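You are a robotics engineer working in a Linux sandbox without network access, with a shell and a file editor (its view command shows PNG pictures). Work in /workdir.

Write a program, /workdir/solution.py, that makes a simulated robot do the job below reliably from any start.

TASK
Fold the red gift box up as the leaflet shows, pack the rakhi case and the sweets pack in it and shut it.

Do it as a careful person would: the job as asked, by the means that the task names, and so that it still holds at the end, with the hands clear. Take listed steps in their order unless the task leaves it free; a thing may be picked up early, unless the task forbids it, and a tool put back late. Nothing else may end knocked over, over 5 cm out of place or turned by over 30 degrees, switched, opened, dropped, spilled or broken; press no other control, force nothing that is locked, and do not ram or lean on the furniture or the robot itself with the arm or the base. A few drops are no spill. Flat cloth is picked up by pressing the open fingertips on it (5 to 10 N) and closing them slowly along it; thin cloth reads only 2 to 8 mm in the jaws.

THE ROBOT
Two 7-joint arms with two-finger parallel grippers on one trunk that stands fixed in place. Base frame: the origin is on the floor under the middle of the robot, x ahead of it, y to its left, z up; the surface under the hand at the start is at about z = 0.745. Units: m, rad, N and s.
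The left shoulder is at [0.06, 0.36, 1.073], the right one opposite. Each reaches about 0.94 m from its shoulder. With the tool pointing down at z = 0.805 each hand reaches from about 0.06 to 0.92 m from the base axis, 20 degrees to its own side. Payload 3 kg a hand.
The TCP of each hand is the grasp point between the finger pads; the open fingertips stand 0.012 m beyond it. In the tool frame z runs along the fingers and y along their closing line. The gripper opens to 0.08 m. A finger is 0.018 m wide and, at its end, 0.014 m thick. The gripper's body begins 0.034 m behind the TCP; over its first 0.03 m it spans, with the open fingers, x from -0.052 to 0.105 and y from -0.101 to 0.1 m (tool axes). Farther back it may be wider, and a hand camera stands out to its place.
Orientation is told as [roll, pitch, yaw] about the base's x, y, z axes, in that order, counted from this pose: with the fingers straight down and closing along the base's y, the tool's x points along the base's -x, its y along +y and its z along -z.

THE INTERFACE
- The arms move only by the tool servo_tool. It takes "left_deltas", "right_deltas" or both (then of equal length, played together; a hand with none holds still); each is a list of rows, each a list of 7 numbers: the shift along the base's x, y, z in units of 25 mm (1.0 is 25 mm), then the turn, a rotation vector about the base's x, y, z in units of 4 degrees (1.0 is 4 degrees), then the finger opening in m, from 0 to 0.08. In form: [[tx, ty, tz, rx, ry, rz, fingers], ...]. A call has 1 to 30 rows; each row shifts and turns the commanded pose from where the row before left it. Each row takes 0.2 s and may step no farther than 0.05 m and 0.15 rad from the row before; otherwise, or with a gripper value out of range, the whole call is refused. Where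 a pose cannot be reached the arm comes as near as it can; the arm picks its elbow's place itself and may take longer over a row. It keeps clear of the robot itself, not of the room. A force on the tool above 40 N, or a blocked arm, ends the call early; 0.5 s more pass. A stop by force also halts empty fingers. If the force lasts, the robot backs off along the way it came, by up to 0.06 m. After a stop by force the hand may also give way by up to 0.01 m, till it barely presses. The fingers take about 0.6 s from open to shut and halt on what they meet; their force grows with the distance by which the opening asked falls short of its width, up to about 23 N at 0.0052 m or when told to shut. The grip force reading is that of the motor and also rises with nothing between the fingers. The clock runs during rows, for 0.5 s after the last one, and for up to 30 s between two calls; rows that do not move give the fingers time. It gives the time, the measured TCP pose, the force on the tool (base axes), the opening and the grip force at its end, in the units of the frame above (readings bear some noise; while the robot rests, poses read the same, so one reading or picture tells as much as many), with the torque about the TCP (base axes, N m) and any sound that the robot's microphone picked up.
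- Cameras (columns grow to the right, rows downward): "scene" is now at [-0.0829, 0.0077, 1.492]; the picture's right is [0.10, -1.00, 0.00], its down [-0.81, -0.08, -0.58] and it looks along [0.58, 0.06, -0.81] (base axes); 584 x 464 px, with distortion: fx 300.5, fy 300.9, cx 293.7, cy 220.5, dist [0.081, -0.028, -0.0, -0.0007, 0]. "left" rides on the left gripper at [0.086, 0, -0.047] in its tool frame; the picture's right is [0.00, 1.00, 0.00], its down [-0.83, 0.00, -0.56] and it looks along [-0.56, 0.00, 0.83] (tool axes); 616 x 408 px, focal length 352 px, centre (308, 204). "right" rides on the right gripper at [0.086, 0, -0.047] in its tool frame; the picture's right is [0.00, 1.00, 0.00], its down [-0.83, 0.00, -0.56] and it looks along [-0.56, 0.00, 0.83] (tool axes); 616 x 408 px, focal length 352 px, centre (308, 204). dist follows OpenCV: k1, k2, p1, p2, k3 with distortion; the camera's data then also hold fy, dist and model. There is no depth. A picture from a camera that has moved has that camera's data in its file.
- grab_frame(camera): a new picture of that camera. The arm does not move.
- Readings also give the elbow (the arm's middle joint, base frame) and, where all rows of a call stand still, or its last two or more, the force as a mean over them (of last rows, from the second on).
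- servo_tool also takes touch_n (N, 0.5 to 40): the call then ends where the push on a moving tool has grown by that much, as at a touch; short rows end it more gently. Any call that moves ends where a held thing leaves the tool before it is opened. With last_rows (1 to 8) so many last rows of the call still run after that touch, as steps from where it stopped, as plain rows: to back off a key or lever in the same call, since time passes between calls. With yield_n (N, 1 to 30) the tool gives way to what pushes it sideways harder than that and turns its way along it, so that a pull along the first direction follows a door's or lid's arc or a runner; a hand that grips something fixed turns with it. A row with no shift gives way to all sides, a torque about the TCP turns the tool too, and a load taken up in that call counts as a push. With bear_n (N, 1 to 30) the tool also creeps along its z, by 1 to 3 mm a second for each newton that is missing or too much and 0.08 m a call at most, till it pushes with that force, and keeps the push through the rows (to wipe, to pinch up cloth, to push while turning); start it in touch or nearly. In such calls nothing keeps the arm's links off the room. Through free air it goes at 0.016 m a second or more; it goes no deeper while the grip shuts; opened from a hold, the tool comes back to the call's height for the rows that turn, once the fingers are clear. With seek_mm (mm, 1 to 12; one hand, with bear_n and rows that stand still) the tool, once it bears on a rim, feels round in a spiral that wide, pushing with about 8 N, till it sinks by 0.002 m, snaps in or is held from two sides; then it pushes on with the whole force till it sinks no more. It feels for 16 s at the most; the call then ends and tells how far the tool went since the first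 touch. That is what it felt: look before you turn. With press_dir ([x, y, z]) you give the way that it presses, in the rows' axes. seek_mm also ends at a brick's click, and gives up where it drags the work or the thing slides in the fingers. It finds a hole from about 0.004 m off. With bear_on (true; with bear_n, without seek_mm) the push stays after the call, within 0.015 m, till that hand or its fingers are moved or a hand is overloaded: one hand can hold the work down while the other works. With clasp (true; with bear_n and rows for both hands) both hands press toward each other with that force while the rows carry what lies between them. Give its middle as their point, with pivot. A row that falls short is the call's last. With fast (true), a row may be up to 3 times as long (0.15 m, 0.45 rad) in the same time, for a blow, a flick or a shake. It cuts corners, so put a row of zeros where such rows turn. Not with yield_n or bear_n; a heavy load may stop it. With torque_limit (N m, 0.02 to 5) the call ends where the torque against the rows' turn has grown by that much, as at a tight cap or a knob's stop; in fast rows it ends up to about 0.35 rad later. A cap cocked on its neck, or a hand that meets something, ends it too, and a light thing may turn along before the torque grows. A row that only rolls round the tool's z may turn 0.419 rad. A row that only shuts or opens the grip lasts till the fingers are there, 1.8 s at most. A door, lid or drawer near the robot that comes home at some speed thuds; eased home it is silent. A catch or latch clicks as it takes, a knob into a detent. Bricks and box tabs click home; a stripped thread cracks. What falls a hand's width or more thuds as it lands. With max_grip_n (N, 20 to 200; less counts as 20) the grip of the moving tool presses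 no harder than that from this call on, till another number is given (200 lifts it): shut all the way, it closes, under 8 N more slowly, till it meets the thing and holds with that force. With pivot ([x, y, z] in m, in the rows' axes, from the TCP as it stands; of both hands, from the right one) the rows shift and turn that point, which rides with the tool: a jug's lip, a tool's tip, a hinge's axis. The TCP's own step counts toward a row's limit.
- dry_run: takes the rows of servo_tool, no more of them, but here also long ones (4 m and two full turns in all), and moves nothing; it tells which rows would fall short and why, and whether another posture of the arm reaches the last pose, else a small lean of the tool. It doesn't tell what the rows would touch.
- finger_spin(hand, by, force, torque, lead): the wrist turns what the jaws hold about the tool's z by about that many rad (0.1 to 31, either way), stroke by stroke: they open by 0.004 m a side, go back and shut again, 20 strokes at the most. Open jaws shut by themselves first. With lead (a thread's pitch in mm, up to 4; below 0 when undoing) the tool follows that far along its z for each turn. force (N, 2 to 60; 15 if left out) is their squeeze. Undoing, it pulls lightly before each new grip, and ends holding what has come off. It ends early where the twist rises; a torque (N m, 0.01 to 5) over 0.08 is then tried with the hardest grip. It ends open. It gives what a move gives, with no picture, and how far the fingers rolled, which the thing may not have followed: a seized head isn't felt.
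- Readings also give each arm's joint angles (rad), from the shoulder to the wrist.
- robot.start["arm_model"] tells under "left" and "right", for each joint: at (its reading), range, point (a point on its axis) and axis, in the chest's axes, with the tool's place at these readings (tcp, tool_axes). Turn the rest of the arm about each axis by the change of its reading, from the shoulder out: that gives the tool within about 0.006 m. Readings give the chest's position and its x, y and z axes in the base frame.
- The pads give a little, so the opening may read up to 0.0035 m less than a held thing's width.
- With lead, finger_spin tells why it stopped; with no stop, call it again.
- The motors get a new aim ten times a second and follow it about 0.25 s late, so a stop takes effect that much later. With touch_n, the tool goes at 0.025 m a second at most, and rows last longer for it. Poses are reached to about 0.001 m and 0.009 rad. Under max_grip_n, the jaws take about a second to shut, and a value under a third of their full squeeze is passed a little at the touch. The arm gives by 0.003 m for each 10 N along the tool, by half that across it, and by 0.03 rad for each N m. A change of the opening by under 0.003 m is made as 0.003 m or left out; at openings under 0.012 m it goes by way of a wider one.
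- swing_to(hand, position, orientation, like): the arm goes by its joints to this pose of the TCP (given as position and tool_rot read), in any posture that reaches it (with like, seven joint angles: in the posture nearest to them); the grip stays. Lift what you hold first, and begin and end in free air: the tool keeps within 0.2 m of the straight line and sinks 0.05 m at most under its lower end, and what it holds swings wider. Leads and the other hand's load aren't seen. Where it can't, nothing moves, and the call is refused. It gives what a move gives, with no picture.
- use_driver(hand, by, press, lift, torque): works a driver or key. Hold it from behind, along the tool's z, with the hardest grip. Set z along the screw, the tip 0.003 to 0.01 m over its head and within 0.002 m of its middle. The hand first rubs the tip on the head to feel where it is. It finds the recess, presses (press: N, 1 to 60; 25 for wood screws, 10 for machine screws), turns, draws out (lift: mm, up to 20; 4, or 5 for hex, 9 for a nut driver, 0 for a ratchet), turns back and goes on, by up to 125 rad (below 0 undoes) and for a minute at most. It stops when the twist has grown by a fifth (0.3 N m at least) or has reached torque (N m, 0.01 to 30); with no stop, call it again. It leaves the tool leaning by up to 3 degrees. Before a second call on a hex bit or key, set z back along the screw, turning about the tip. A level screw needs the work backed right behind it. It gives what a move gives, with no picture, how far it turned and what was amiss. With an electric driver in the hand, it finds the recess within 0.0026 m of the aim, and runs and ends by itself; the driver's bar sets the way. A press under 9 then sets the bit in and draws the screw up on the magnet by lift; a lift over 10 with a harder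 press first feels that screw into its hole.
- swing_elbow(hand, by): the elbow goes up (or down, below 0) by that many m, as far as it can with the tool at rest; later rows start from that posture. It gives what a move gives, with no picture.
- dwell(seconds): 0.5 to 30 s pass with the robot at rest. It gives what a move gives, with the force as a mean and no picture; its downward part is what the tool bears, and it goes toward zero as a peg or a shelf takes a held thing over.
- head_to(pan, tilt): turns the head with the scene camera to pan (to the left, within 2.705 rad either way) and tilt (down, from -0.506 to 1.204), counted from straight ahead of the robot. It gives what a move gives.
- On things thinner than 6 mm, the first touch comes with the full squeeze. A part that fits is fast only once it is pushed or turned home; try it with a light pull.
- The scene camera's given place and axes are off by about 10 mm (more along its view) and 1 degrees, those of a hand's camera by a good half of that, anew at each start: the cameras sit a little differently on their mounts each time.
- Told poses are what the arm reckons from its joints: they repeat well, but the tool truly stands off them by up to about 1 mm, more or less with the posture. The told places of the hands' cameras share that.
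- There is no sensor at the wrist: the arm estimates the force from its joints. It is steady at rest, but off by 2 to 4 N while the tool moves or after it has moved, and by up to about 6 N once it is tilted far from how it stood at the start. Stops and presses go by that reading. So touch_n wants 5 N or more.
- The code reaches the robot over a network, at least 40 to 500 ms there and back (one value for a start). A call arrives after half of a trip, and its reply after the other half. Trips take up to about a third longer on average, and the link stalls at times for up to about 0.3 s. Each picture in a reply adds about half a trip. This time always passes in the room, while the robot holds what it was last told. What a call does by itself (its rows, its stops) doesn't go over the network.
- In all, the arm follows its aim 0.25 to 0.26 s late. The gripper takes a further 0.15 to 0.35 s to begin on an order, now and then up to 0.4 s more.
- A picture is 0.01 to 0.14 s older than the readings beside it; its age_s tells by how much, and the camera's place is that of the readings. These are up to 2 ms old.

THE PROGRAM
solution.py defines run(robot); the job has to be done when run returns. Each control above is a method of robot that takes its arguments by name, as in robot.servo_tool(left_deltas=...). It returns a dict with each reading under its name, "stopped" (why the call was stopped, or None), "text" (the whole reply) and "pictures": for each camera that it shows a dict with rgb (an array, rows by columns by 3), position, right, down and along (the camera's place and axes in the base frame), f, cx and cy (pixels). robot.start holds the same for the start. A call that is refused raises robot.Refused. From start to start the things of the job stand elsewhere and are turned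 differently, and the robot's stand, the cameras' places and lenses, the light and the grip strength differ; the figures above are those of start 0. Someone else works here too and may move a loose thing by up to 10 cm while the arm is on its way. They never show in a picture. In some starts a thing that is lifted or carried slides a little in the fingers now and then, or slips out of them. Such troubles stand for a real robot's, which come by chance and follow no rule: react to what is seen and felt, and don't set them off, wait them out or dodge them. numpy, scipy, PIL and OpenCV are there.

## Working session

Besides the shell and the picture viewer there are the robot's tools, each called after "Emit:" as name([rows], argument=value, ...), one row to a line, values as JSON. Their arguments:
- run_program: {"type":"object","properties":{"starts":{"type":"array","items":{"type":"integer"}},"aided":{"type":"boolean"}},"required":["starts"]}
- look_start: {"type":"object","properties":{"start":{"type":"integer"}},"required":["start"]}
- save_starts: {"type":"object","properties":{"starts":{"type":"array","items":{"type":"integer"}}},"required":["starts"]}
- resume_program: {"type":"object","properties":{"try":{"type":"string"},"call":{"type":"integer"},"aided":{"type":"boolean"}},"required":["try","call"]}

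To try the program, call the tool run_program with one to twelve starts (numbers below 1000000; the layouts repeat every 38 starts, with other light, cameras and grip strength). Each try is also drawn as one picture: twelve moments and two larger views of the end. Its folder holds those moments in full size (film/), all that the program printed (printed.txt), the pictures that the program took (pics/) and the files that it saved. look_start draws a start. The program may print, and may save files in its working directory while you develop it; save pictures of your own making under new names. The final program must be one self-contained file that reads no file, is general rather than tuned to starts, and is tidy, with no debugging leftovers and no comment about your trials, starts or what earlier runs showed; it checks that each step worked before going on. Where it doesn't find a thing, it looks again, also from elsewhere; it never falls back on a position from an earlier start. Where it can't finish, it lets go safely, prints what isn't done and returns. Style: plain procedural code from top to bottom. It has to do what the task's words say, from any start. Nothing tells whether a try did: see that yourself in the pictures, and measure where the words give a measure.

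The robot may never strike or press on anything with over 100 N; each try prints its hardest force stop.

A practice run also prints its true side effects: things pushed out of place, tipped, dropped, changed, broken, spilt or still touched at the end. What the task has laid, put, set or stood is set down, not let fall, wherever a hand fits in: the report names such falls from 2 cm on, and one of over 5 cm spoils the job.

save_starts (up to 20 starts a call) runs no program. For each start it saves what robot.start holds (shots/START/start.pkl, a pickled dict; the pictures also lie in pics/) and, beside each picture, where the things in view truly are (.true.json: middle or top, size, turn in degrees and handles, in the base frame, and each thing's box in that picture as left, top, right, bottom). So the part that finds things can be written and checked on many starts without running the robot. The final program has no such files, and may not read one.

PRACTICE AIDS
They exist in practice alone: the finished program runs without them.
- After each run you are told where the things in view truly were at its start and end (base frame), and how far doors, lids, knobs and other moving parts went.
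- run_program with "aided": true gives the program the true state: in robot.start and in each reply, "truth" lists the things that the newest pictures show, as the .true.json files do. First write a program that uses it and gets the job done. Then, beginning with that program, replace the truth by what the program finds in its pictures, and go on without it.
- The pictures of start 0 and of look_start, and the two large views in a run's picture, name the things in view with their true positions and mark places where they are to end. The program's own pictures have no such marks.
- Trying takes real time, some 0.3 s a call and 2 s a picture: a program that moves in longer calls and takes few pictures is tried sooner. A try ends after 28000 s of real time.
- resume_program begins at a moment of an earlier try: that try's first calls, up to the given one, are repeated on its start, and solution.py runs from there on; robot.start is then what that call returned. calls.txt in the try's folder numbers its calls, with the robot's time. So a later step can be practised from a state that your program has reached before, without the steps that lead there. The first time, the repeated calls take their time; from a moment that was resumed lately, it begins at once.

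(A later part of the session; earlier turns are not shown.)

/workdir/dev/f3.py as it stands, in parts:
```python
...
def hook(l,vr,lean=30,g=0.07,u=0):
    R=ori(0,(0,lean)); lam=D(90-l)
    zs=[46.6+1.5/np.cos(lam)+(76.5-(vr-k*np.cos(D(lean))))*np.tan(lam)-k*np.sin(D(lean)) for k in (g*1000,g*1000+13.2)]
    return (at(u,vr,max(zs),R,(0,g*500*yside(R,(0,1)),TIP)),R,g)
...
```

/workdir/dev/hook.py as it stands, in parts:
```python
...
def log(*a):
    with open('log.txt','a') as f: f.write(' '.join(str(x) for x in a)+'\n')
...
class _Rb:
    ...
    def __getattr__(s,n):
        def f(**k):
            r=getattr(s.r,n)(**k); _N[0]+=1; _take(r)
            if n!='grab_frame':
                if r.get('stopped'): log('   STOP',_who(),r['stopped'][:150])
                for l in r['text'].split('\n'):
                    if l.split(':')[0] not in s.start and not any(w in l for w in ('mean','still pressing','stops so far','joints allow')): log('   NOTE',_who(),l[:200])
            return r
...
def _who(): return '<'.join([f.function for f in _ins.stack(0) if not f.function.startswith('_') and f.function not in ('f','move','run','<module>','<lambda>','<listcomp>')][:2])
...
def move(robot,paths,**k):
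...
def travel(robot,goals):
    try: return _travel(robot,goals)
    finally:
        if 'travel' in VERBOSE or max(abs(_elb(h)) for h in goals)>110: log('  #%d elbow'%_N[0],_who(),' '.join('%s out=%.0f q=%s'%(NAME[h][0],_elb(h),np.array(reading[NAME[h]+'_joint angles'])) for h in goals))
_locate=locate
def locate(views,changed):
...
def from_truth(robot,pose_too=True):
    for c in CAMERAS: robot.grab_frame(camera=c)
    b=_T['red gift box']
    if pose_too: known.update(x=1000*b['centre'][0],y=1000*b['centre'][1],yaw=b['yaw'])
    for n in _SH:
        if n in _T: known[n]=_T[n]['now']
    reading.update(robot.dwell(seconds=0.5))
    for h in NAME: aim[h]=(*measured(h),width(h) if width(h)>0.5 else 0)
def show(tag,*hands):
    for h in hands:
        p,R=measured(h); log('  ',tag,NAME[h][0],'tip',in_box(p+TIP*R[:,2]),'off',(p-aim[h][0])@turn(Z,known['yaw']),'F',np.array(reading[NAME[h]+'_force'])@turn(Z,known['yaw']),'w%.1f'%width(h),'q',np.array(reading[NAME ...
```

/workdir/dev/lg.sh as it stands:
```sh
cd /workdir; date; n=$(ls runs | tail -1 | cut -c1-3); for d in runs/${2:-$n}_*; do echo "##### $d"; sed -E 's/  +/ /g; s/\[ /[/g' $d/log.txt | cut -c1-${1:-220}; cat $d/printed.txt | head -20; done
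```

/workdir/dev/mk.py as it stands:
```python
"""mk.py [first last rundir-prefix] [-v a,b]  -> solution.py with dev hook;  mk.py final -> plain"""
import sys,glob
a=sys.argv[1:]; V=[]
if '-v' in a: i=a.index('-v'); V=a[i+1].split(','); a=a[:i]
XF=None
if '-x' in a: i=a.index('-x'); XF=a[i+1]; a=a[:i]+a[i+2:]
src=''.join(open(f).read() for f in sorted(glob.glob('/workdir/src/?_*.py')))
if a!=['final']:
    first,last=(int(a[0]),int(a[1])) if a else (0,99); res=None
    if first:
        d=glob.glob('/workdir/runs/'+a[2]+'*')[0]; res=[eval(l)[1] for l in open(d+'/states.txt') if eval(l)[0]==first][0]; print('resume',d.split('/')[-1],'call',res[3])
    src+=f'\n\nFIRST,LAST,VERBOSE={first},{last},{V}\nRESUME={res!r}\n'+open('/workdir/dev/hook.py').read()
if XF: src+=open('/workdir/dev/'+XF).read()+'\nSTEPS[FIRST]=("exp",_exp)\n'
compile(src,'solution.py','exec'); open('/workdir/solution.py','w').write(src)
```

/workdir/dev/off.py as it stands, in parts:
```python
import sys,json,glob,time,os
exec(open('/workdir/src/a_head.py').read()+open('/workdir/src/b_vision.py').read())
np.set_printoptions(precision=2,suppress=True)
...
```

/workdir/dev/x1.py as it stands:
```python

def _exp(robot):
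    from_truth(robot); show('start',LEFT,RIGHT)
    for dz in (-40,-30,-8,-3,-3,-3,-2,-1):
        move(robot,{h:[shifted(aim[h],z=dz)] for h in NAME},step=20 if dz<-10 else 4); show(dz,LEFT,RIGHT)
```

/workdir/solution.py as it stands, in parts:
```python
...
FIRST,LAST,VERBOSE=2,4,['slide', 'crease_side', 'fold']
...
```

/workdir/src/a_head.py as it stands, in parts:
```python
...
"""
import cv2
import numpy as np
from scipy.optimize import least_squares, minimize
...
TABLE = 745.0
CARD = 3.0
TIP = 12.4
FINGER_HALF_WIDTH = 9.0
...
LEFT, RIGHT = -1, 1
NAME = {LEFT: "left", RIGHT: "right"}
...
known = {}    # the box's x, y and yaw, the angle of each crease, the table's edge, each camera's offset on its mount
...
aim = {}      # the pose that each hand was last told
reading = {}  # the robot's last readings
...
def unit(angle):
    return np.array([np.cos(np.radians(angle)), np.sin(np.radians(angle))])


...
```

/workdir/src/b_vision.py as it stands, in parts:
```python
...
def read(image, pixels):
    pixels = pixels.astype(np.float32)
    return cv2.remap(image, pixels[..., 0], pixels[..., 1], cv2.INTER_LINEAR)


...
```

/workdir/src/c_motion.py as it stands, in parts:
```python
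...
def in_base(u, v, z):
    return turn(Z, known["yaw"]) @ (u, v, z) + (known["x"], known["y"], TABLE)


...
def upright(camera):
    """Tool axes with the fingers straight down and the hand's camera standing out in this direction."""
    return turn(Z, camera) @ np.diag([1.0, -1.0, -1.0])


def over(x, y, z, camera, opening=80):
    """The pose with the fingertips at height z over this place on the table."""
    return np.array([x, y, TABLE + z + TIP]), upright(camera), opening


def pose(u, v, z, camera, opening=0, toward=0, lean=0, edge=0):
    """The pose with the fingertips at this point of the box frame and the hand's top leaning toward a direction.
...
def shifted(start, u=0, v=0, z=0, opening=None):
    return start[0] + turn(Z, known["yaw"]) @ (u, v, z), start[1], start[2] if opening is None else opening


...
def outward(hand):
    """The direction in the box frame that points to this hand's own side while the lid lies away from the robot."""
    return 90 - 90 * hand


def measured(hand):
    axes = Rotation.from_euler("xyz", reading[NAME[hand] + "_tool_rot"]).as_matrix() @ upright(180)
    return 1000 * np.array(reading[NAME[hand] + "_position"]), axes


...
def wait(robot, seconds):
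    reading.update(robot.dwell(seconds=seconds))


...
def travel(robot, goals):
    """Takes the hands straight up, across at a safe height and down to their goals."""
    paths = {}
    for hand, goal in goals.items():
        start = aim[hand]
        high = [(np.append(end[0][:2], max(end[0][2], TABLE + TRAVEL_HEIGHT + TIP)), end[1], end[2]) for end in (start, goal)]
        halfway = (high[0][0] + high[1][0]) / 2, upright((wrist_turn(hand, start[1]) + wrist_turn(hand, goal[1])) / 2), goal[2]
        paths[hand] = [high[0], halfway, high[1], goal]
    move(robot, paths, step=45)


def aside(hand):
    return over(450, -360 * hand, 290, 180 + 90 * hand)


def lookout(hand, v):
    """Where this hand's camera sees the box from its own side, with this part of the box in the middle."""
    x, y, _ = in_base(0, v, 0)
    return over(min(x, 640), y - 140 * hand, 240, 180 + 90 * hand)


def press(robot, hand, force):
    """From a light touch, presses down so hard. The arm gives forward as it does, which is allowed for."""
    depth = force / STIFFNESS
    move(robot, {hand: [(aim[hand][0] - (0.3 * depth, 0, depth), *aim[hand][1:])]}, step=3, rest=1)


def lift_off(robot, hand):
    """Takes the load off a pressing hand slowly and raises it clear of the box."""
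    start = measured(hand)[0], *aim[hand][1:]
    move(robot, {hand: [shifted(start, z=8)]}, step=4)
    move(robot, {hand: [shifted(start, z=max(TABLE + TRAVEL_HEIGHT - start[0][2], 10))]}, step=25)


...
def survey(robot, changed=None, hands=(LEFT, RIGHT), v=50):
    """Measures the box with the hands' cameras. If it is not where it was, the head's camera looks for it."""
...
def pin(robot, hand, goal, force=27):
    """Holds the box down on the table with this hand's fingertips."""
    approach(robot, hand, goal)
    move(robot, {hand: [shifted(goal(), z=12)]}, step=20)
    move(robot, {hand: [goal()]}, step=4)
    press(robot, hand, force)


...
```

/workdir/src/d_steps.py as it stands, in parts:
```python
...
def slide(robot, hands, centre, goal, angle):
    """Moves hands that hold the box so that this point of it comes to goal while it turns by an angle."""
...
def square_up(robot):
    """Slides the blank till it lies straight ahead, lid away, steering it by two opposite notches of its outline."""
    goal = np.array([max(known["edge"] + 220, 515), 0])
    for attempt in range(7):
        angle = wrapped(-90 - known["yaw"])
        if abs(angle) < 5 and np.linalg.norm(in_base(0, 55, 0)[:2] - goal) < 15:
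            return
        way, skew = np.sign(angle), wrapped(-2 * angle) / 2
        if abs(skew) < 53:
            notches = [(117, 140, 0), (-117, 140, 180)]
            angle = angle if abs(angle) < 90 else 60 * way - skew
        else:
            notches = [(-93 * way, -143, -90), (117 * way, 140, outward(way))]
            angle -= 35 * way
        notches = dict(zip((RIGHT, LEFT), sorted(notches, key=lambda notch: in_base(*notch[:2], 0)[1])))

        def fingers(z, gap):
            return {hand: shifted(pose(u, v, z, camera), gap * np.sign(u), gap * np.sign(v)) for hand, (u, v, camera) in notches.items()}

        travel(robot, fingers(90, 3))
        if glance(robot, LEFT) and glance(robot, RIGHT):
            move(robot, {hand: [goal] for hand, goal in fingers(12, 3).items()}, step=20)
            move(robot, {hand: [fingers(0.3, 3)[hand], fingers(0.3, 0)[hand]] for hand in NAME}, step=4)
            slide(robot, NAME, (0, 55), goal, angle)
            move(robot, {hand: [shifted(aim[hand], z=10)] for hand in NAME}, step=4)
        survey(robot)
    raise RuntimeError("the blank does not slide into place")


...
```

```bash
bash /workdir/dev/lg.sh 260
```

```text
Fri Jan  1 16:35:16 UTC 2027
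##### runs/052_start16
== step 2 square_up t=102 call=47
 #53 slide l[85.2 197.7 0.3] F[0.4 2.2 0.2] w0.0 r[-126.3 98. 0.3] F[-1.6 1.9 -0.6] w0.0 
#57 t=119 survey ok=0.92 box(554,40,147) err(-1.1,0.3,0.3) 0.1s
 STOP slide<square_up stopped in row 26 (right hand): the force on the tool passed its limit at 40 N (the readings are from after the stop); the commanded pose is now the m
 NOTE slide<square_up stopped in row 26 (right hand): the force on the tool passed its limit at 40 N (the readings are from after the stop); the commanded pose is now the measured one
 #63 slide l[163.4 -101.2 0.3] F[1.8 0.4 0. ] w0.0 r[-35. 193.5 0.5] F[-0.8 2.5 -0.4] w0.0 
FAIL RuntimeError('stopped in row 26 (right hand): the force on the tool passed its limit at 40 N (the readings are from after the stop); the commanded pose is now the measured one')
 #66 elbow travel<let_go l out=215 q=[1.1 -0.8 -1. 2.5 -0.7 1.3 -1. ] r out=-70 q=[-0.5 -0.5 0.4 2.6 0.2 1. -1.8]
END box(554,41,147) err(75.6,2.6,-71.6) LS=1 RS=-0 LFE=1 RFE=0 LBE=1 RBE=0 FW=-0 WT=0 IW=0 BW=-0 LID=0 LW=-0 RW=0 FL=0 edge 299.0
Stopped while laying the blank straight: stopped in row 26 (right hand): the force on the tool passed its limit at 40 N (the readings are from after the stop); the commanded pose is now the measured one. Not done: laying the blank straight, raising the sides, turning the ears in, end.
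```

```bash
cd /workdir && python3 - <<'E'
p='dev/hook.py'; s=open(p).read()
s=s.replace("if r.get('stopped'): log('   STOP',_who(),r['stopped'][:150])","if r.get('stopped'): log('   STOP #%d'%_N[0],_who(),r['stopped'][:80],*[np.round(r[h+'_joint angles'],2).tolist() for h in ('left','right')])")
s=s.replace("'stops so far','joints allow'","'stops so far','joints allow','stopped in row'")
open(p,'w').write(s)
open('dev/x1.py','w').write('''
def _exp(robot):
    from_truth(robot); show('start',LEFT,RIGHT)
    for h in NAME: aim[h]=(np.append(aim[h][0][:2],TABLE+TIP+0.3),*aim[h][1:])
    c=in_base(0,55,0)
    for i in range(10):
        slide(robot,NAME,(0,55),c[:2]+(np.array([519,0])-c[:2])*(i+1)/10,8.8); show(i,LEFT,RIGHT)
''')
E
python3 dev/mk.py 2 2 049 -x x1.py; tail -8 runs/052*/calls.txt
```

```text
resume 049_start16 call 47
59 126.2 s grab_frame
60 127.0 s grab_frame
61 129.1 s servo_tool
62 131.2 s servo_tool
63 137.3 s servo_tool
64 139.1 s servo_tool
65 141.2 s servo_tool
66 145.2 s servo_tool
```

Emit:
resume_program(try="052_start16", call=62, aided=true)

```text
start 16: the program ran to its end; ended at 163 s after 17 calls; force stops 1, the hardest at 40 N; side effects: none; picture: runs/053_start16/film.png
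truly, at the start (base frame, m): red gift box middle [0.588, 0.028, 0.746], turned 124.0 degrees; rakhi case middle [0.54, 0.318, 0.754], turned -112.0 degrees; red gift box inside top [0.586, 0.027, 0.748], turned 124.0 degrees; sweets pack middle [0.51, -0.196, 0.754], turned 36.0 degrees; red gift box left back ear middle [0.565, -0.114, 0.746], turned to 0.0 degrees (shut 90.0, open 0.0); red gift box left lid wing middle [0.479, -0.161, 0.746], turned to 0.0 degrees (shut 90.0, open 0.0); orange t-shirt middle [0.721, 0.454, 0.777], its own corners (two of the hem, then the upper outer ends) [[0.642, 0.45, 0.746], [0.714, 0.458, 0.746], [0.77, 0.356, 0.746], [0.666, 0.531, 0.746]], the middle of its top edge [0.805, 0.432, 0.75], 20% lying open; red gift box right front ear middle [0.613, 0.171, 0.746], turned to -0.0 degrees (shut 90.0, open 0.0); red gift box left side middle [0.647, -0.058, 0.746], turned to 0.0 degrees (shut 90.0, open 0.0); red gift box right side middle [0.529, 0.114, 0.746], turned to 0.0 degrees (shut 90.0, open 0.0); red gift box back wall middle [0.506, -0.029, 0.746], turned to -0.0 degrees (shut 90.0, open 0.0); red gift box lid middle [0.428, -0.082, 0.746], turned to 0.0 degrees (shut 90.0, open 0.0); red gift box left front ear middle [0.731, -0.001, 0.746], turned to -0.0 degrees (shut 90.0, open 0.0); red gift box wall top middle [0.691, 0.098, 0.746], turned to -0.0 degrees (shut 90.0, open 0.0); red gift box inner wall middle [0.712, 0.113, 0.746], turned to 0.0 degrees (shut 90.0, open 0.0); red gift box lid flap middle [0.354, -0.132, 0.746], turned to 0.0 degrees (shut 90.0, open 0.0)
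truly, at the end (base frame, m): red gift box middle [0.471, 0.029, 0.747], turned -127.0 degrees; rakhi case middle [0.418, 0.375, 0.754], turned 0.0 degrees; red gift box inside top [0.472, 0.028, 0.748], turned -127.0 degrees; sweets pack middle [0.418, -0.375, 0.754], turned 0.0 degrees; red gift box left front ear middle [0.451, 0.173, 0.747], turned to 1.0 degrees (shut 90.0, open 0.0); red gift box right lid wing middle [0.572, -0.164, 0.747], turned to -0.0 degrees (shut 90.0, open 0.0); red gift box right back ear middle [0.488, -0.114, 0.747], turned to 0.1 degrees (shut 90.0, open 0.0); orange t-shirt middle [0.721, 0.454, 0.777], its own corners (two of the hem, then the upper outer ends) [[0.642, 0.45, 0.746], [0.714, 0.458, 0.746], [0.77, 0.356, 0.746], [0.666, 0.531, 0.746]], the middle of its top edge [0.805, 0.432, 0.75], 20% lying open; red gift box left side middle [0.533, 0.112, 0.747], turned to 0.1 degrees (shut 90.0, open 0.0); red gift box inner wall middle [0.35, 0.119, 0.747], turned to 0.0 degrees (shut 90.0, open 0.0); red gift box wall top middle [0.37, 0.103, 0.747], turned to 0.0 degrees (shut 90.0, open 0.0); red gift box front wall middle [0.391, 0.088, 0.747], turned to -0.0 degrees (shut 90.0, open 0.0); red gift box right side middle [0.409, -0.055, 0.747], turned to -0.0 degrees (shut 90.0, open 0.0); red gift box lid middle [0.626, -0.087, 0.747], turned to 0.0 degrees (shut 90.0, open 0.0); red gift box lid flap middle [0.698, -0.14, 0.747], turned to 0.1 degrees (shut 90.0, open 0.0)
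truly, parts that move: red gift box left back ear turns from 90 (shut) to 0 (open) degrees: 0 at the start, 0 to 0.9 on the way, 0.9 at the end; red gift box left lid wing turns from 90 (shut) to 0 (open) degrees: 0 at the start, 0 to 0 on the way, -0 at the end; red gift box right front ear turns from 90 (shut) to 0 (open) degrees: -0 at the start, -0 to 0.2 on the way, 0.1 at the end; red gift box left side turns from 90 (shut) to 0 (open) degrees: 0 at the start, 0 to 0.1 on the way, 0.1 at the end; red gift box right side turns from 90 (shut) to 0 (open) degrees: 0 at the start, -0.1 to 0 on the way, -0 at the end; red gift box back wall turns from 90 (shut) to 0 (open) degrees: -0 at the start, -0.2 to -0 on the way, -0 at the end; red gift box lid turns from 90 (shut) to 0 (open) degrees: 0 at the start, -0.1 to 0.2 on the way, 0 at the end; red gift box left front ear turns from 90 (shut) to 0 (open) degrees: -0 at the start, -0 to 1 on the way, 1 at the end
Stopped while exp: stopped in row 4 (right hand): the force on the tool passed its limit at 40 N (the readings are from after the stop); the commanded pose is now the measured one. Not done: exp, raising the sides, turning the ears in, end.
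```

```bash
bash /workdir/dev/lg.sh 260
```

```text
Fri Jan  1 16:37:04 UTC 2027
##### runs/053_start16
== step 2 _exp t=131 call=47
 start l tip [-90.9 -143.6 0.2] off [0. 0. 0.] F [-0.1 1.1 1.6] w0.0 q [0.7 1. -0.4 1.5 0.5 0.8 -2.1] 
 start r tip [118.3 142.8 -0.1] off [0. 0. 0.] F [0.1 1.7 -0.5] w0.0 q [0.4 0.5 0.3 2.4 -0.6 0.3 1.8] 
 0 l tip [-90.7 -143.2 0.6] off [0.3 0.4 0.3] F [0.6 -0.3 0.8] w0.0 q [0.7 0.9 -0.5 1.7 0.6 0.7 -2. ] 
 0 r tip [119.1 142.6 0.3] off [0.8 -0.2 0. ] F [-0. 1.5 -0.5] w0.0 q [0.3 0.5 0.3 2.5 -0.6 0.3 1.7] 
 1 l tip [-90.3 -143.8 0.6] off [0.7 -0.2 0.3] F [-0.2 -0.6 0.6] w0.0 q [0.8 0.8 -0.5 1.8 0.6 0.7 -1.9] 
 1 r tip [118.1 142.5 0.1] off [-0.2 -0.3 -0.2] F [0.7 3.2 -0.1] w0.0 q [0.3 0.5 0.4 2.5 -0.7 0.3 1.5] 
 2 l tip [-90.6 -143.6 0.8] off [0.4 -0. 0.5] F [-0.5 0.2 1.2] w0.0 q [0.8 0.8 -0.5 1.9 0.7 0.6 -1.8] 
 2 r tip [118.4 142.1 0.2] off [0.1 -0.7 -0.1] F [2.5 0.8 -0.8] w0.0 q [0.2 0.5 0.4 2.5 -0.7 0.2 1.3] 
 3 l tip [-90.5 -144. 0.5] off [0.5 -0.4 0.2] F [0.3 0.5 0.8] w0.0 q [0.9 0.7 -0.5 2.1 0.7 0.5 -1.7] 
 3 r tip [117.6 142.8 0.1] off [-0.6 0.1 -0.2] F [2.1 0.9 -0.4] w0.0 q [0.1 0.5 0.4 2.5 -0.7 0.3 1.2] 
 4 l tip [-90.9 -143.9 0. ] off [0. -0.4 -0.3] F [1.5 -1.8 -0.1] w0.0 q [0.9 0.7 -0.6 2.2 0.8 0.5 -1.6] 
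 4 r tip [118.6 142.8 0.2] off [0.3 0. -0.1] F [1.5 0.4 -0.5] w0.0 q [0. 0.5 0.4 2.5 -0.8 0.3 1. ] 
 5 l tip [-90.9 -143.9 0.7] off [0. -0.3 0.4] F [1. 0.6 0.1] w0.0 q [1. 0.6 -0.6 2.3 0.8 0.4 -1.5] 
 5 r tip [118. 142.9 0. ] off [-0.3 0.1 -0.3] F [2.4 0.3 -0.7] w0.0 q [-0. 0.5 0.4 2.5 -0.8 0.3 0.8] 
 6 l tip [-90.4 -144.3 0. ] off [0.6 -0.7 -0.3] F [1.4 -0.5 1.6] w0.0 q [1. 0.6 -0.6 2.4 0.9 0.4 -1.4] 
 6 r tip [118. 143.1 0. ] off [-0.2 0.3 -0.3] F [0.7 0.2 -0.2] w0.0 q [-0.1 0.5 0.5 2.4 -0.8 0.3 0.6] 
 7 l tip [-91. -144.3 0.3] off [-0.1 -0.7 0. ] F [2.2 1.4 1.5] w0.0 q [1.1 0.5 -0.6 2.5 1. 0.3 -1.3] 
 7 r tip [118.1 142.7 0.3] off [-0.2 -0.1 0. ] F [2.5 -0.3 0.8] w0.0 q [-0.2 0.6 0.5 2.4 -0.8 0.4 0.4] 
 8 l tip [-91.1 -144.3 0.8] off [-0.1 -0.7 0.5] F [1.4 -1.2 1. ] w0.0 q [1.2 0.5 -0.6 2.6 1. 0.3 -1.1] 
 8 r tip [118.3 142.9 0.3] off [-0.1 0.1 0. ] F [2.2 -1. 0.2] w0.0 q [-0.2 0.6 0.6 2.3 -0.8 0.4 0.2] 
 STOP #61 slide stopped in row 4 (right hand): the force on the tool passed its limit at 40 N (t [1.22, 0.48, -0.57, 2.59, 1.07, 0.28, -1.02] [-0.24, 0.63, 0.57, 2.28, -0.84, 0.45, 0.12]
FAIL RuntimeError('stopped in row 4 (right hand): the force on the tool passed its limit at 40 N (the readings are from after the stop); the commanded pose is now the measured one')
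 #64 elbow travel<let_go l out=230 q=[1.1 -0.9 -1. 2.5 -0.8 1.3 -1. ] r out=-90 q=[-0.6 -0.5 0.5 2.6 0.3 1. -1.8]
END box(480,37,-134) err(8.9,8.5,-6.8) LS=0 RS=-0 LFE=1 RFE=0 RBE=0 FW=-0 WT=0 IW=0 BW=-0 LID=0 RW=-0 FL=0 edge 299.0
Stopped while exp: stopped in row 4 (right hand): the force on the tool passed its limit at 40 N (the readings are from after the stop); the commanded pose is now the measured one. Not done: exp, raising the sides, turning the ears in, end.
```

```bash
cd /workdir && python3 - <<'E'
p='src/c_motion.py'; s=open(p).read()
s=s.replace('''    move(robot, paths, step=45)


def aside(hand):
    return over(450, -360 * hand, 290, 180 + 90 * hand)
''','''    move(robot, paths, step=45)
    for hand, goal in goals.items():
        if goal[0][2] > TABLE + 240:
            settle_elbow(robot, hand)


def settle_elbow(robot, hand):
    """Brings a wandering elbow back over the line from shoulder to hand, away from the walls."""
    joints = reading[NAME[hand] + "_joint angles"]
    if abs(joints[2]) > 0.5:
        place, axes, _ = aim[hand]
        with suppress(robot.Refused):
            reading.update(robot.swing_to(hand=NAME[hand], position=(place / 1000).tolist(),
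                                          orientation=Rotation.from_matrix(axes @ upright(180).T).as_euler("xyz").tolist(),
                                          like=[joints[0] + joints[2], joints[1], 0, joints[3], 0, joints[5], joints[6]]))
            aim[hand] = (*measured(hand), aim[hand][2])


def aside(hand):
    return over(500, -300 * hand, 290, 180 + 90 * hand)
''')
open(p,'w').write(s)
p='src/a_head.py'; s=open(p).read()
s=s.replace("import cv2\n","from contextlib import suppress\n\nimport cv2\n")
open(p,'w').write(s)
p='src/d_steps.py'; s=open(p).read()
s=s.replace("[fingers(0.3, 3)[hand], fingers(0.3, 0)[hand]]","[fingers(1.4, 3)[hand], fingers(1.4, 0)[hand]]")
open(p,'w').write(s)
p='dev/hook.py'; s=open(p).read()
s=s.replace("_locate=locate","""_settle=settle_elbow
def settle_elbow(robot,hand):
    q=np.array(reading[NAME[hand]+'_joint angles']); t=reading['time_s']; a=aim[hand][0]; _settle(robot,hand)
    if 'settle' in VERBOSE and t!=reading['time_s']: log('  #%d settle'%_N[0],NAME[hand],q,np.array(reading[NAME[hand]+'_joint angles']),'%.1fs'%(reading['time_s']-t),aim[hand][0]-a)
_locate=locate""")
open(p,'w').write(s)
E
python3 dev/mk.py 2 4 049 -v slide,crease_side,fold,press,settle
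```

```text
resume 049_start16 call 47
```

Emit:
resume_program(try="049_start16", call=47, aided=true)

```text
start 16: the program ran to its end; ended at 250 s after 64 calls; force stops 0; side effects: none; picture: runs/054_start16/film.png
truly, at the start (base frame, m): red gift box middle [0.588, 0.028, 0.746], turned 124.0 degrees; rakhi case middle [0.54, 0.318, 0.754], turned -112.0 degrees; red gift box inside top [0.586, 0.027, 0.748], turned 124.0 degrees; sweets pack middle [0.51, -0.196, 0.754], turned 36.0 degrees; red gift box left back ear middle [0.565, -0.114, 0.746], turned to 0.0 degrees (shut 90.0, open 0.0); red gift box left lid wing middle [0.479, -0.161, 0.746], turned to 0.0 degrees (shut 90.0, open 0.0); orange t-shirt middle [0.721, 0.454, 0.777], its own corners (two of the hem, then the upper outer ends) [[0.642, 0.45, 0.746], [0.714, 0.458, 0.746], [0.77, 0.356, 0.746], [0.666, 0.531, 0.746]], the middle of its top edge [0.805, 0.432, 0.75], 20% lying open; red gift box right front ear middle [0.613, 0.171, 0.746], turned to -0.0 degrees (shut 90.0, open 0.0); red gift box left side middle [0.647, -0.058, 0.746], turned to 0.0 degrees (shut 90.0, open 0.0); red gift box right side middle [0.529, 0.114, 0.746], turned to 0.0 degrees (shut 90.0, open 0.0); red gift box back wall middle [0.506, -0.029, 0.746], turned to -0.0 degrees (shut 90.0, open 0.0); red gift box lid middle [0.428, -0.082, 0.746], turned to 0.0 degrees (shut 90.0, open 0.0); red gift box left front ear middle [0.731, -0.001, 0.746], turned to -0.0 degrees (shut 90.0, open 0.0); red gift box wall top middle [0.691, 0.098, 0.746], turned to -0.0 degrees (shut 90.0, open 0.0); red gift box inner wall middle [0.712, 0.113, 0.746], turned to 0.0 degrees (shut 90.0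, open 0.0); red gift box lid flap middle [0.354, -0.132, 0.746], turned to 0.0 degrees (shut 90.0, open 0.0)
truly, at the end (base frame, m): red gift box middle [0.456, 0.012, 0.747], turned -93.0 degrees; rakhi case middle [0.418, 0.375, 0.754], turned 0.0 degrees; red gift box inside top [0.457, 0.012, 0.748], turned -93.0 degrees; sweets pack middle [0.418, -0.375, 0.754], turned 0.0 degrees; red gift box left side middle [0.461, 0.116, 0.749], turned to 5.5 degrees (shut 90.0, open 0.0); red gift box left back ear middle [0.559, 0.111, 0.749], turned to 0.1 degrees (shut 90.0, open 0.0); red gift box right back ear middle [0.549, -0.096, 0.749], turned to 0.4 degrees (shut 90.0, open 0.0); red gift box right side middle [0.45, -0.092, 0.749], turned to 5.5 degrees (shut 90.0, open 0.0); red gift box left front ear middle [0.359, 0.121, 0.749], turned to 0.1 degrees (shut 90.0, open 0.0); orange t-shirt middle [0.721, 0.454, 0.777], its own corners (two of the hem, then the upper outer ends) [[0.642, 0.45, 0.746], [0.714, 0.458, 0.746], [0.77, 0.356, 0.746], [0.666, 0.531, 0.746]], the middle of its top edge [0.805, 0.432, 0.75], 20% lying open; red gift box left lid wing middle [0.656, 0.096, 0.747], turned to 1.5 degrees (shut 90.0, open 0.0); red gift box right lid wing middle [0.647, -0.092, 0.747], turned to 1.3 degrees (shut 90.0, open 0.0); red gift box right front ear middle [0.348, -0.086, 0.749], turned to 0.4 degrees (shut 90.0, open 0.0); red gift box back wall middle [0.555, 0.007, 0.747], turned to -0.0 degrees (shut 90.0, open 0.0); red gift box front wall middle [0.356, 0.017, 0.747], turned to 0.2 degrees (shut 90.0, open 0.0); red gift box wall top middle [0.331, 0.019, 0.747], turned to -0.0 degrees (shut 90.0, open 0.0)
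truly, parts that move: red gift box left back ear turns from 90 (shut) to 0 (open) degrees: 0 at the start, -0.1 to 0.5 on the way, 0.1 at the end; red gift box left lid wing turns from 90 (shut) to 0 (open) degrees: 0 at the start, 0 to 1.8 on the way, 1.5 at the end; red gift box right front ear turns from 90 (shut) to 0 (open) degrees: -0 at the start, -0 to 0.6 on the way, 0.4 at the end; red gift box left side turns from 90 (shut) to 0 (open) degrees: 0 at the start, 0 to 22.7 on the way, 5.5 at the end; red gift box right side turns from 90 (shut) to 0 (open) degrees: 0 at the start, 0 to 12.2 on the way, 5.5 at the end; red gift box back wall turns from 90 (shut) to 0 (open) degrees: -0 at the start, -0 to 6.3 on the way, -0 at the end; red gift box lid turns from 90 (shut) to 0 (open) degrees: 0 at the start, -0.1 to 0 on the way, 0 at the end; red gift box left front ear turns from 90 (shut) to 0 (open) degrees: -0 at the start, -0.1 to 0.1 on the way, 0.1 at the end
Stopped while raising the sides: a hand could not reach its place. Not done: raising the sides, turning the ears in, end.
```

```bash
bash /workdir/dev/lg.sh 260
```

```text
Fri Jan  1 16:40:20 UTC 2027
##### runs/054_start16
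== step 2 square_up t=102 call=47
 #53 slide l[85.2 197.6 1.2] F[1.3 2.5 0.5] w0.0 r[-126.1 98. 1.5] F[-2.1 2.1 -0.3] w0.0 
 #56 settle left [1.1 -0. -0.7 2.3 -0. 0.9 -1.1] [0.6 -0. -0.2 2.3 -0. 0.9 -1.1] 2.5s [0.2 0.4 0.2]
#58 t=122 survey ok=0.91 box(557,45,147) err(-0.8,-0.6,-0.0) 0.1s
 #65 slide l[202.2 -40.1 2.8] F[0.9 -0. 3.1] w0.0 r[-73.7 180.8 2. ] F[0.4 2.7 -0.5] w0.0 
 #68 settle left [1.5 -0.1 -1. 2.3 -0.1 0.9 -1.1] [0.5 -0. -0.1 2.3 -0. 0.9 -1.1] 2.8s [0. -0.1 -0.1]
 #69 settle right [-0.8 -0.1 1.2 2.3 0.1 0.9 -1.2] [0.2 -0. 0.3 2.3 0. 0.9 -1.1] 3.1s [-0.2 -0.2 0. ]
#71 t=153 survey ok=0.93 box(480,31,-128) err(-0.2,-0.1,0.4) 0.1s
 #77 slide l[-144.7 45.1 2.2] F[1.5 0.4 0.8] w0.0 r[40.9 188.3 1.7] F[2.4 -0.5 -0.2] w0.0 
#81 t=171 survey ok=0.91 box(459,12,-93) err(-0.1,-0.1,0.2) 0.1s
== step 3 raise_sides t=171 call=81
 #84 pin r[90.3 0.7 18.9] F[2.6 0.2 -0.6] w79.9 
 #85 pin r[90.6 0.5 6.7] F[2.2 -0.8 -0.2] w79.9 
 #86 press r[90.6 -0.1 5.9] F[2.8 3.1 19.4] w79.9 
 #88 crease_side l[-112.4 -1.1 13.6] F[0.1 0.3 0.8] w43.9 
 #89 crease_side l[-103.5 -0.7 2.7] F[-5.9 -2.3 3.2] w45.4 
 #91 crease_side l[-74.1 -0.6 104.4] F[0.8 -0.3 0.5] w43.9 
 #92 crease_side l[-116.8 -0.8 9.5] F[-0.5 0.8 -0.5] w43.9 
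 #93 crease_side l[-116.9 -1. 69.5] F[0.8 -1.2 -0.7] w43.9 
 #94 lift_off r[90.7 -0. 14.6] F[2. -1. -3.] w79.9 RS=3
 #95 lift_off r[90.4 -0.6 178.5] F[1.1 1.5 -2.4] w79.9 
 #97 settle right [-0. -0. 0.5 2.3 0. 0.9 -1.1] [0.4 -0. 0.1 2.3 0. 0.9 -1.1] 2.0s [-0.1 0.1 0.4]
#99 t=216 survey ok=0.92 box(457,12,-93) err(-0.6,0.3,0.2) LS=-1/0 RS=3/3 0.2s
 #101 glance glance<approach True [-2.3 -0.6 -0. ] box(455,12,-93) err(-2.9,-0.2,0.1)
 #102 pin l[-91.4 -0.1 18.9] F[-0.1 -1.3 1. ] w79.9 
 #103 pin l[-91.3 0.2 6.5] F[1.7 0.8 -0.2] w79.9 
 #104 press l[-91.2 0.2 5.8] F[1.2 4.7 20. ] w79.9 
 #106 crease_side r[111.8 0.3 13.4] F[2. -0.4 -0.4] w43.9 
 #107 crease_side r[103. 0.5 2.7] F[9.2 -1.3 5.7] w45.4 
 NOTE crease_side<raise_sides right hand out of reach, approached as far as the arm can: row 19 (row 19: the arm would meet the other arm; short by 0.003 m and 0.0 rad)
 #108 crease_side r[82.7 -0.5 89.7] F[6.9 1.6 -0.2] w45.2 LS=23 RS=12 FW=2 BW=6 LW=2
FAIL RuntimeError('a hand could not reach its place')
END box(455,12,-93) err(-0.9,-0.2,0.1) LS=6 RS=6 LFE=0 RFE=0 LBE=0 RBE=0 FW=0 WT=-0 IW=0 BW=-0 LID=0 LW=2 RW=1 FL=0 edge 299.0
Stopped while raising the sides: a hand could not reach its place. Not done: raising the sides, turning the ears in, end.
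```

```bash
cd /workdir && cat dev/e9.py; for r in 013 014 015 016 017; do if grep -q "pad_lift" runs/$r*/solution.py && grep -q "contact r" runs/$r*/log.txt; then echo == $r; head -40 runs/$r*/log.txt | cut -c1-150; fi; done
```

```text
def precrease(s,rest=0,top=35):
    """pin side s, lift the other edge"""
    hp,hl=HAND[s],HAND[-s]
    R=ori(-90,(-s*3,0)); g=0.05
    tp=(0,g*500*yside(R,(-s,0)),TIP)
    e=81.5+45.2*np.cos(D(rest))
    play({hp:[pin_pose(s,s*99,0,120),pin_pose(s,s*99,0,12)],hl:[(at(-s*(e+7),0,120,R,tp),R,g),(at(-s*(e+7),0,10,R,tp),R,g)]})
    play({hp:[pin_pose(s,s*99,0,3)],hl:[(at(-s*(e+5),0,0.2,R,tp),R,g)]},v=0.004)
    press(hp,22); pr('pin',hp)
    L=81.5+e
    def arc(a,sq=3.5): return at(s*(81.5-(L-sq)*np.cos(D(a))),0,0.2+(L-sq)*np.sin(D(a)),R,tp)
    go(hl,arc(0),v=0.003,hold=2); pr('sq',hl)
    a0=0
    for a in (5,10,15,20,28,top):
        play({hl:[(arc(x),R,g) for x in np.linspace(a0,a,4)[1:]]},v=0.008,hold=2); a0=a
        pr('arc%d'%a,hl); pr('',hp); angles('',(hp,))
    play({hl:[(arc(x),R,g) for x in np.linspace(a0,14,5)[1:]]+[(arc(14,-12),R,g)]},v=0.01,hold=2); angles('back',(hp,'scene'))
    go(hl,S.cmd[hl][0]+S.B@[-s*0.02,0,0.08])
    play({hp:[pin_pose(s,s*99,0,3),pin_pose(s,s*99,0,12)]},v=0.003); go(hp,*pin_pose(s,s*120,0,120))
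    T=angles('done',('scene',hp)); setbox(T); return T
def run(robot):
    init(robot)
    setbox(angles('start'))
    T=precrease(1)
    T=precrease(-1,T['right side']['now'])
```

```bash
cd /workdir && cat > dev/x1.py <<'E'
def _cs(robot, side, sq, lean):
    other = NAME[-side] + " side"
    pin(robot, side, lambda: pose(99 * side, 0, CARD, outward(side), 80, outward(side), 21, FINGER_HALF_WIDTH), force=23)
    length = 163 + 45 * np.cos(np.radians(known[other]))
    def lifter(angle, gap):
        reach, height = (length + gap) * unit(angle)
        return pose(side * (81.5 - reach), 0, height + 0.2, -90, 50, outward(-side), lean, 25)
    travel(robot, {-side: shifted(lifter(0, 8), z=70)})
    move(robot, {-side: [shifted(lifter(0, 8), z=12)]}, step=20)
    move(robot, {-side: [lifter(0, 5), lifter(0, -sq), lifter(0, -sq)]}, step=3); show('sq',-side)
    for a in (1,2,4,7,10,14,18,22):
        move(robot,{-side:[lifter(a,-sq)]},step=8); robot.grab_frame(camera=NAME[side]); show(a,-side)
    wait(robot,3)
    move(robot, {-side: [lifter(a,-sq) for a in (18,14,11)] + [lifter(11, 12)]}, step=8); robot.grab_frame(camera=NAME[side]); show('rel',-side)
    move(robot, {-side: [shifted(aim[-side], z=60)]})
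    lift_off(robot, side)
    survey(robot, {"left side": (0, 30), "right side": (0, 30)})
def _exp(robot):
    _cs(robot,RIGHT,3.5,3.5)
    _cs(robot,LEFT,3.5,3.5)
E
python3 dev/mk.py 3 3 054 -x x1.py
```

```text
resume 054_start16 call 81
```

Emit:
resume_program(try="054_start16", call=81, aided=true)

```text
start 16: the program ran to its end; ended at 280 s after 67 calls; force stops 0; side effects: none; picture: runs/055_start16/film.png
truly, at the start (base frame, m): red gift box middle [0.588, 0.028, 0.746], turned 124.0 degrees; rakhi case middle [0.54, 0.318, 0.754], turned -112.0 degrees; red gift box inside top [0.586, 0.027, 0.748], turned 124.0 degrees; sweets pack middle [0.51, -0.196, 0.754], turned 36.0 degrees; red gift box left back ear middle [0.565, -0.114, 0.746], turned to 0.0 degrees (shut 90.0, open 0.0); red gift box left lid wing middle [0.479, -0.161, 0.746], turned to 0.0 degrees (shut 90.0, open 0.0); orange t-shirt middle [0.721, 0.454, 0.777], its own corners (two of the hem, then the upper outer ends) [[0.642, 0.45, 0.746], [0.714, 0.458, 0.746], [0.77, 0.356, 0.746], [0.666, 0.531, 0.746]], the middle of its top edge [0.805, 0.432, 0.75], 20% lying open; red gift box right front ear middle [0.613, 0.171, 0.746], turned to -0.0 degrees (shut 90.0, open 0.0); red gift box left side middle [0.647, -0.058, 0.746], turned to 0.0 degrees (shut 90.0, open 0.0); red gift box right side middle [0.529, 0.114, 0.746], turned to 0.0 degrees (shut 90.0, open 0.0); red gift box back wall middle [0.506, -0.029, 0.746], turned to -0.0 degrees (shut 90.0, open 0.0); red gift box lid middle [0.428, -0.082, 0.746], turned to 0.0 degrees (shut 90.0, open 0.0); red gift box left front ear middle [0.731, -0.001, 0.746], turned to -0.0 degrees (shut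 90.0, open 0.0); red gift box wall top middle [0.691, 0.098, 0.746], turned to -0.0 degrees (shut 90.0, open 0.0); red gift box inner wall middle [0.712, 0.113, 0.746], turned to 0.0 degrees (shut 90.0, open 0.0); red gift box lid flap middle [0.354, -0.132, 0.746], turned to 0.0 degrees (shut 90.0, open 0.0)
truly, at the end (base frame, m): red gift box middle [0.456, 0.012, 0.747], turned -93.0 degrees; rakhi case middle [0.418, 0.375, 0.754], turned 0.0 degrees; red gift box inside top [0.458, 0.012, 0.748], turned -93.0 degrees; sweets pack middle [0.418, -0.375, 0.754], turned 0.0 degrees; red gift box right back ear middle [0.55, -0.096, 0.75], turned to 0.5 degrees (shut 90.0, open 0.0); red gift box right side middle [0.451, -0.092, 0.75], turned to 8.3 degrees (shut 90.0, open 0.0); red gift box left side middle [0.462, 0.116, 0.749], turned to 5.3 degrees (shut 90.0, open 0.0); red gift box left back ear middle [0.56, 0.111, 0.749], turned to 0.1 degrees (shut 90.0, open 0.0); red gift box back wall middle [0.556, 0.007, 0.747], turned to 0.0 degrees (shut 90.0, open 0.0); red gift box left front ear middle [0.36, 0.121, 0.749], turned to 0.1 degrees (shut 90.0, open 0.0); red gift box right lid wing middle [0.648, -0.092, 0.747], turned to 1.4 degrees (shut 90.0, open 0.0); red gift box right front ear middle [0.35, -0.086, 0.75], turned to 0.6 degrees (shut 90.0, open 0.0); red gift box left lid wing middle [0.657, 0.096, 0.747], turned to 1.5 degrees (shut 90.0, open 0.0); red gift box lid middle [0.649, 0.003, 0.747], turned to -0.0 degrees (shut 90.0, open 0.0); red gift box front wall middle [0.357, 0.017, 0.747], turned to 1.0 degrees (shut 90.0, open 0.0); red gift box wall top middle [0.331, 0.019, 0.747], turned to -0.0 degrees (shut 90.0, open 0.0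)
truly, parts that move: red gift box left back ear turns from 90 (shut) to 0 (open) degrees: 0 at the start, 0 to 0.5 on the way, 0.1 at the end; red gift box left lid wing turns from 90 (shut) to 0 (open) degrees: 0 at the start, 0 to 1.6 on the way, 1.5 at the end; red gift box right front ear turns from 90 (shut) to 0 (open) degrees: -0 at the start, -0 to 0.6 on the way, 0.6 at the end; red gift box left side turns from 90 (shut) to 0 (open) degrees: 0 at the start, 0 to 19.7 on the way, 5.3 at the end; red gift box right side turns from 90 (shut) to 0 (open) degrees: 0 at the start, 0 to 20.2 on the way, 8.3 at the end; red gift box back wall turns from 90 (shut) to 0 (open) degrees: -0 at the start, -0 to 5.7 on the way, 0 at the end; red gift box lid turns from 90 (shut) to 0 (open) degrees: 0 at the start, -0.1 to 0.3 on the way, -0 at the end; red gift box left front ear turns from 90 (shut) to 0 (open) degrees: -0 at the start, -0 to 0.1 on the way, 0.1 at the end
```

```bash
bash /workdir/dev/lg.sh 260
```

```text
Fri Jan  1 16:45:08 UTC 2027
##### runs/055_start16
== step 3 _exp t=173 call=81
 sq l tip [-100.7 0.1 2.2] off [-2.5 0.1 0.5] F [-5.6 -1.2 2.6] w51.3 q [0.5 0.5 0. 2.5 0.2 0.2 0.3] 
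 1 l tip [-100.6 -0.2 5. ] off [-2.6 -0.2 -0.3] F [-4.2 -0.8 0. ] w51.1 q [0.5 0.5 0. 2.5 0.2 0.2 0.3] 
 2 l tip [-100.6 0. 8.6] off [-2.7 -0. -0.2] F [-3.3 -1.8 0.8] w51.1 q [0.5 0.4 0. 2.5 0.2 0.2 0.3] RS=2
 4 l tip [-100.1 0.1 15.4] off [-2.5 -0. -0.6] F [-4.6 -1.6 0.2] w51.3 q [0.6 0.4 0. 2.5 0.2 0.2 0.3] RS=4
 7 l tip [-98.8 -0.1 26.5] off [-2.3 -0.1 -0.1] F [-4.3 -1.4 1.7] w51.5 q [0.6 0.4 0. 2.5 0.2 0.3 0.3] RS=6 BW=2
 10 l tip [-97.6 -0.2 37.4] off [-2.6 -0.3 0.2] F [-5.3 0. 0. ] w51.3 q [0.6 0.4 -0. 2.5 0.2 0.3 0.4] LS=2 RS=9
 14 l tip [-94.2 -0.3 51.1] off [-2.2 -0.3 -0.1] F [-6.4 -0.1 1.5] w51.5 q [0.6 0.3 -0. 2.5 0.2 0.3 0.4] RS=13 FW=2 BW=4
 18 l tip [-90.5 -0.4 64.5] off [-2.4 -0.4 -0.4] F [-5.9 -0.7 0.9] w51.5 q [0.6 0.3 -0. 2.5 0.1 0.3 0.4] LS=5 RS=16
 22 l tip [-85.9 -0.6 78. ] off [-2.7 -0.7 -0.3] F [-4. -0.8 -0.2] w51.3 q [0.6 0.2 -0. 2.5 0.1 0.4 0.4] RS=20 BW=6 RW=2
 rel l tip [-109.5 0. 44.3] off [0. -0.1 0.6] F [1.4 -0.5 2.4] w50.0 q [0.5 0.3 0. 2.5 0.2 0.3 0.3] LS=1 RS=2 FW=0 BW=0
#115 t=226 survey ok=0.90 box(458,12,-93) err(-0.4,-0.3,0.2) LS=-0/1 RS=5/6 0.2s
 #117 glance glance<approach True [-2.6 -0.5 -0. ] box(455,11,-93) err(-3.0,-0.7,0.2)
 sq r tip [99.7 0.1 2.3] off [1.9 0.1 0.6] F [8.7 -1. 4.1] w51.5 q [0.4 0.5 0.2 2.5 -0.1 0.2 0.7] RS=5
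 1 r tip [99.6 0.1 4.2] off [1.8 0.1 -1.1] F [7.2 -0.6 -1. ] w51.3 q [0.4 0.5 0.2 2.5 -0.1 0.2 0.7] RS=8
 2 r tip [99. -0. 8.5] off [1.3 -0. -0.3] F [7. -0.5 -2.2] w51.1 q [0.4 0.5 0.2 2.5 -0.1 0.2 0.7] 
 4 r tip [98.7 -0.3 15.4] off [1.4 -0.3 -0.6] F [6.5 -1.9 -0.7] w50.9 q [0.4 0.4 0.2 2.5 -0.1 0.2 0.7] LS=3
 7 r tip [97.9 -0.3 25.3] off [1.6 -0.3 -1.3] F [6.5 1.2 -2.3] w51.1 q [0.4 0.4 0.2 2.5 -0.1 0.2 0.7] LS=5 RS=10 BW=2
 10 r tip [96.1 -0.2 36.5] off [1.4 -0.2 -0.7] F [5.8 0.3 -0.9] w50.9 q [0.3 0.4 0.2 2.5 -0.1 0.3 0.7] LS=8
 14 r tip [92.5 -0.2 51.2] off [0.8 -0.2 0.1] F [6.2 -1.5 -0.9] w50.9 q [0.3 0.3 0.2 2.5 -0.1 0.3 0.7] LS=12 RS=12 BW=4
 18 r tip [88.8 -0.3 64.1] off [1. -0.3 -0.7] F [6.8 -0.4 -2. ] w50.9 q [0.3 0.3 0.3 2.5 -0.1 0.3 0.7] LS=16 FW=2
 22 r tip [83.7 -0.3 78.4] off [0.8 -0.3 0.2] F [5.5 0.4 -1.4] w50.8 q [0.3 0.3 0.3 2.5 -0.1 0.4 0.7] LS=20 BW=6 LW=2
 rel r tip [108.2 -0.5 44.5] off [-1. -0.5 0.9] F [0.6 -0.4 -0.6] w50.0 q [0.3 0.3 0.2 2.5 -0.1 0.3 0.7] LS=2 RS=8 BW=0
#148 t=278 survey ok=0.88 box(456,12,-93) err(0.3,0.2,0.3) LS=4/5 RS=8/8 0.2s
== step 4 turn_ears_in t=278 call=148
END box(456,12,-93) err(0.3,0.2,0.3) LS=5 RS=8 LFE=0 RFE=1 LBE=0 RBE=0 FW=1 WT=-0 IW=0 BW=0 LID=-0 LW=2 RW=1 edge 299.0
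```

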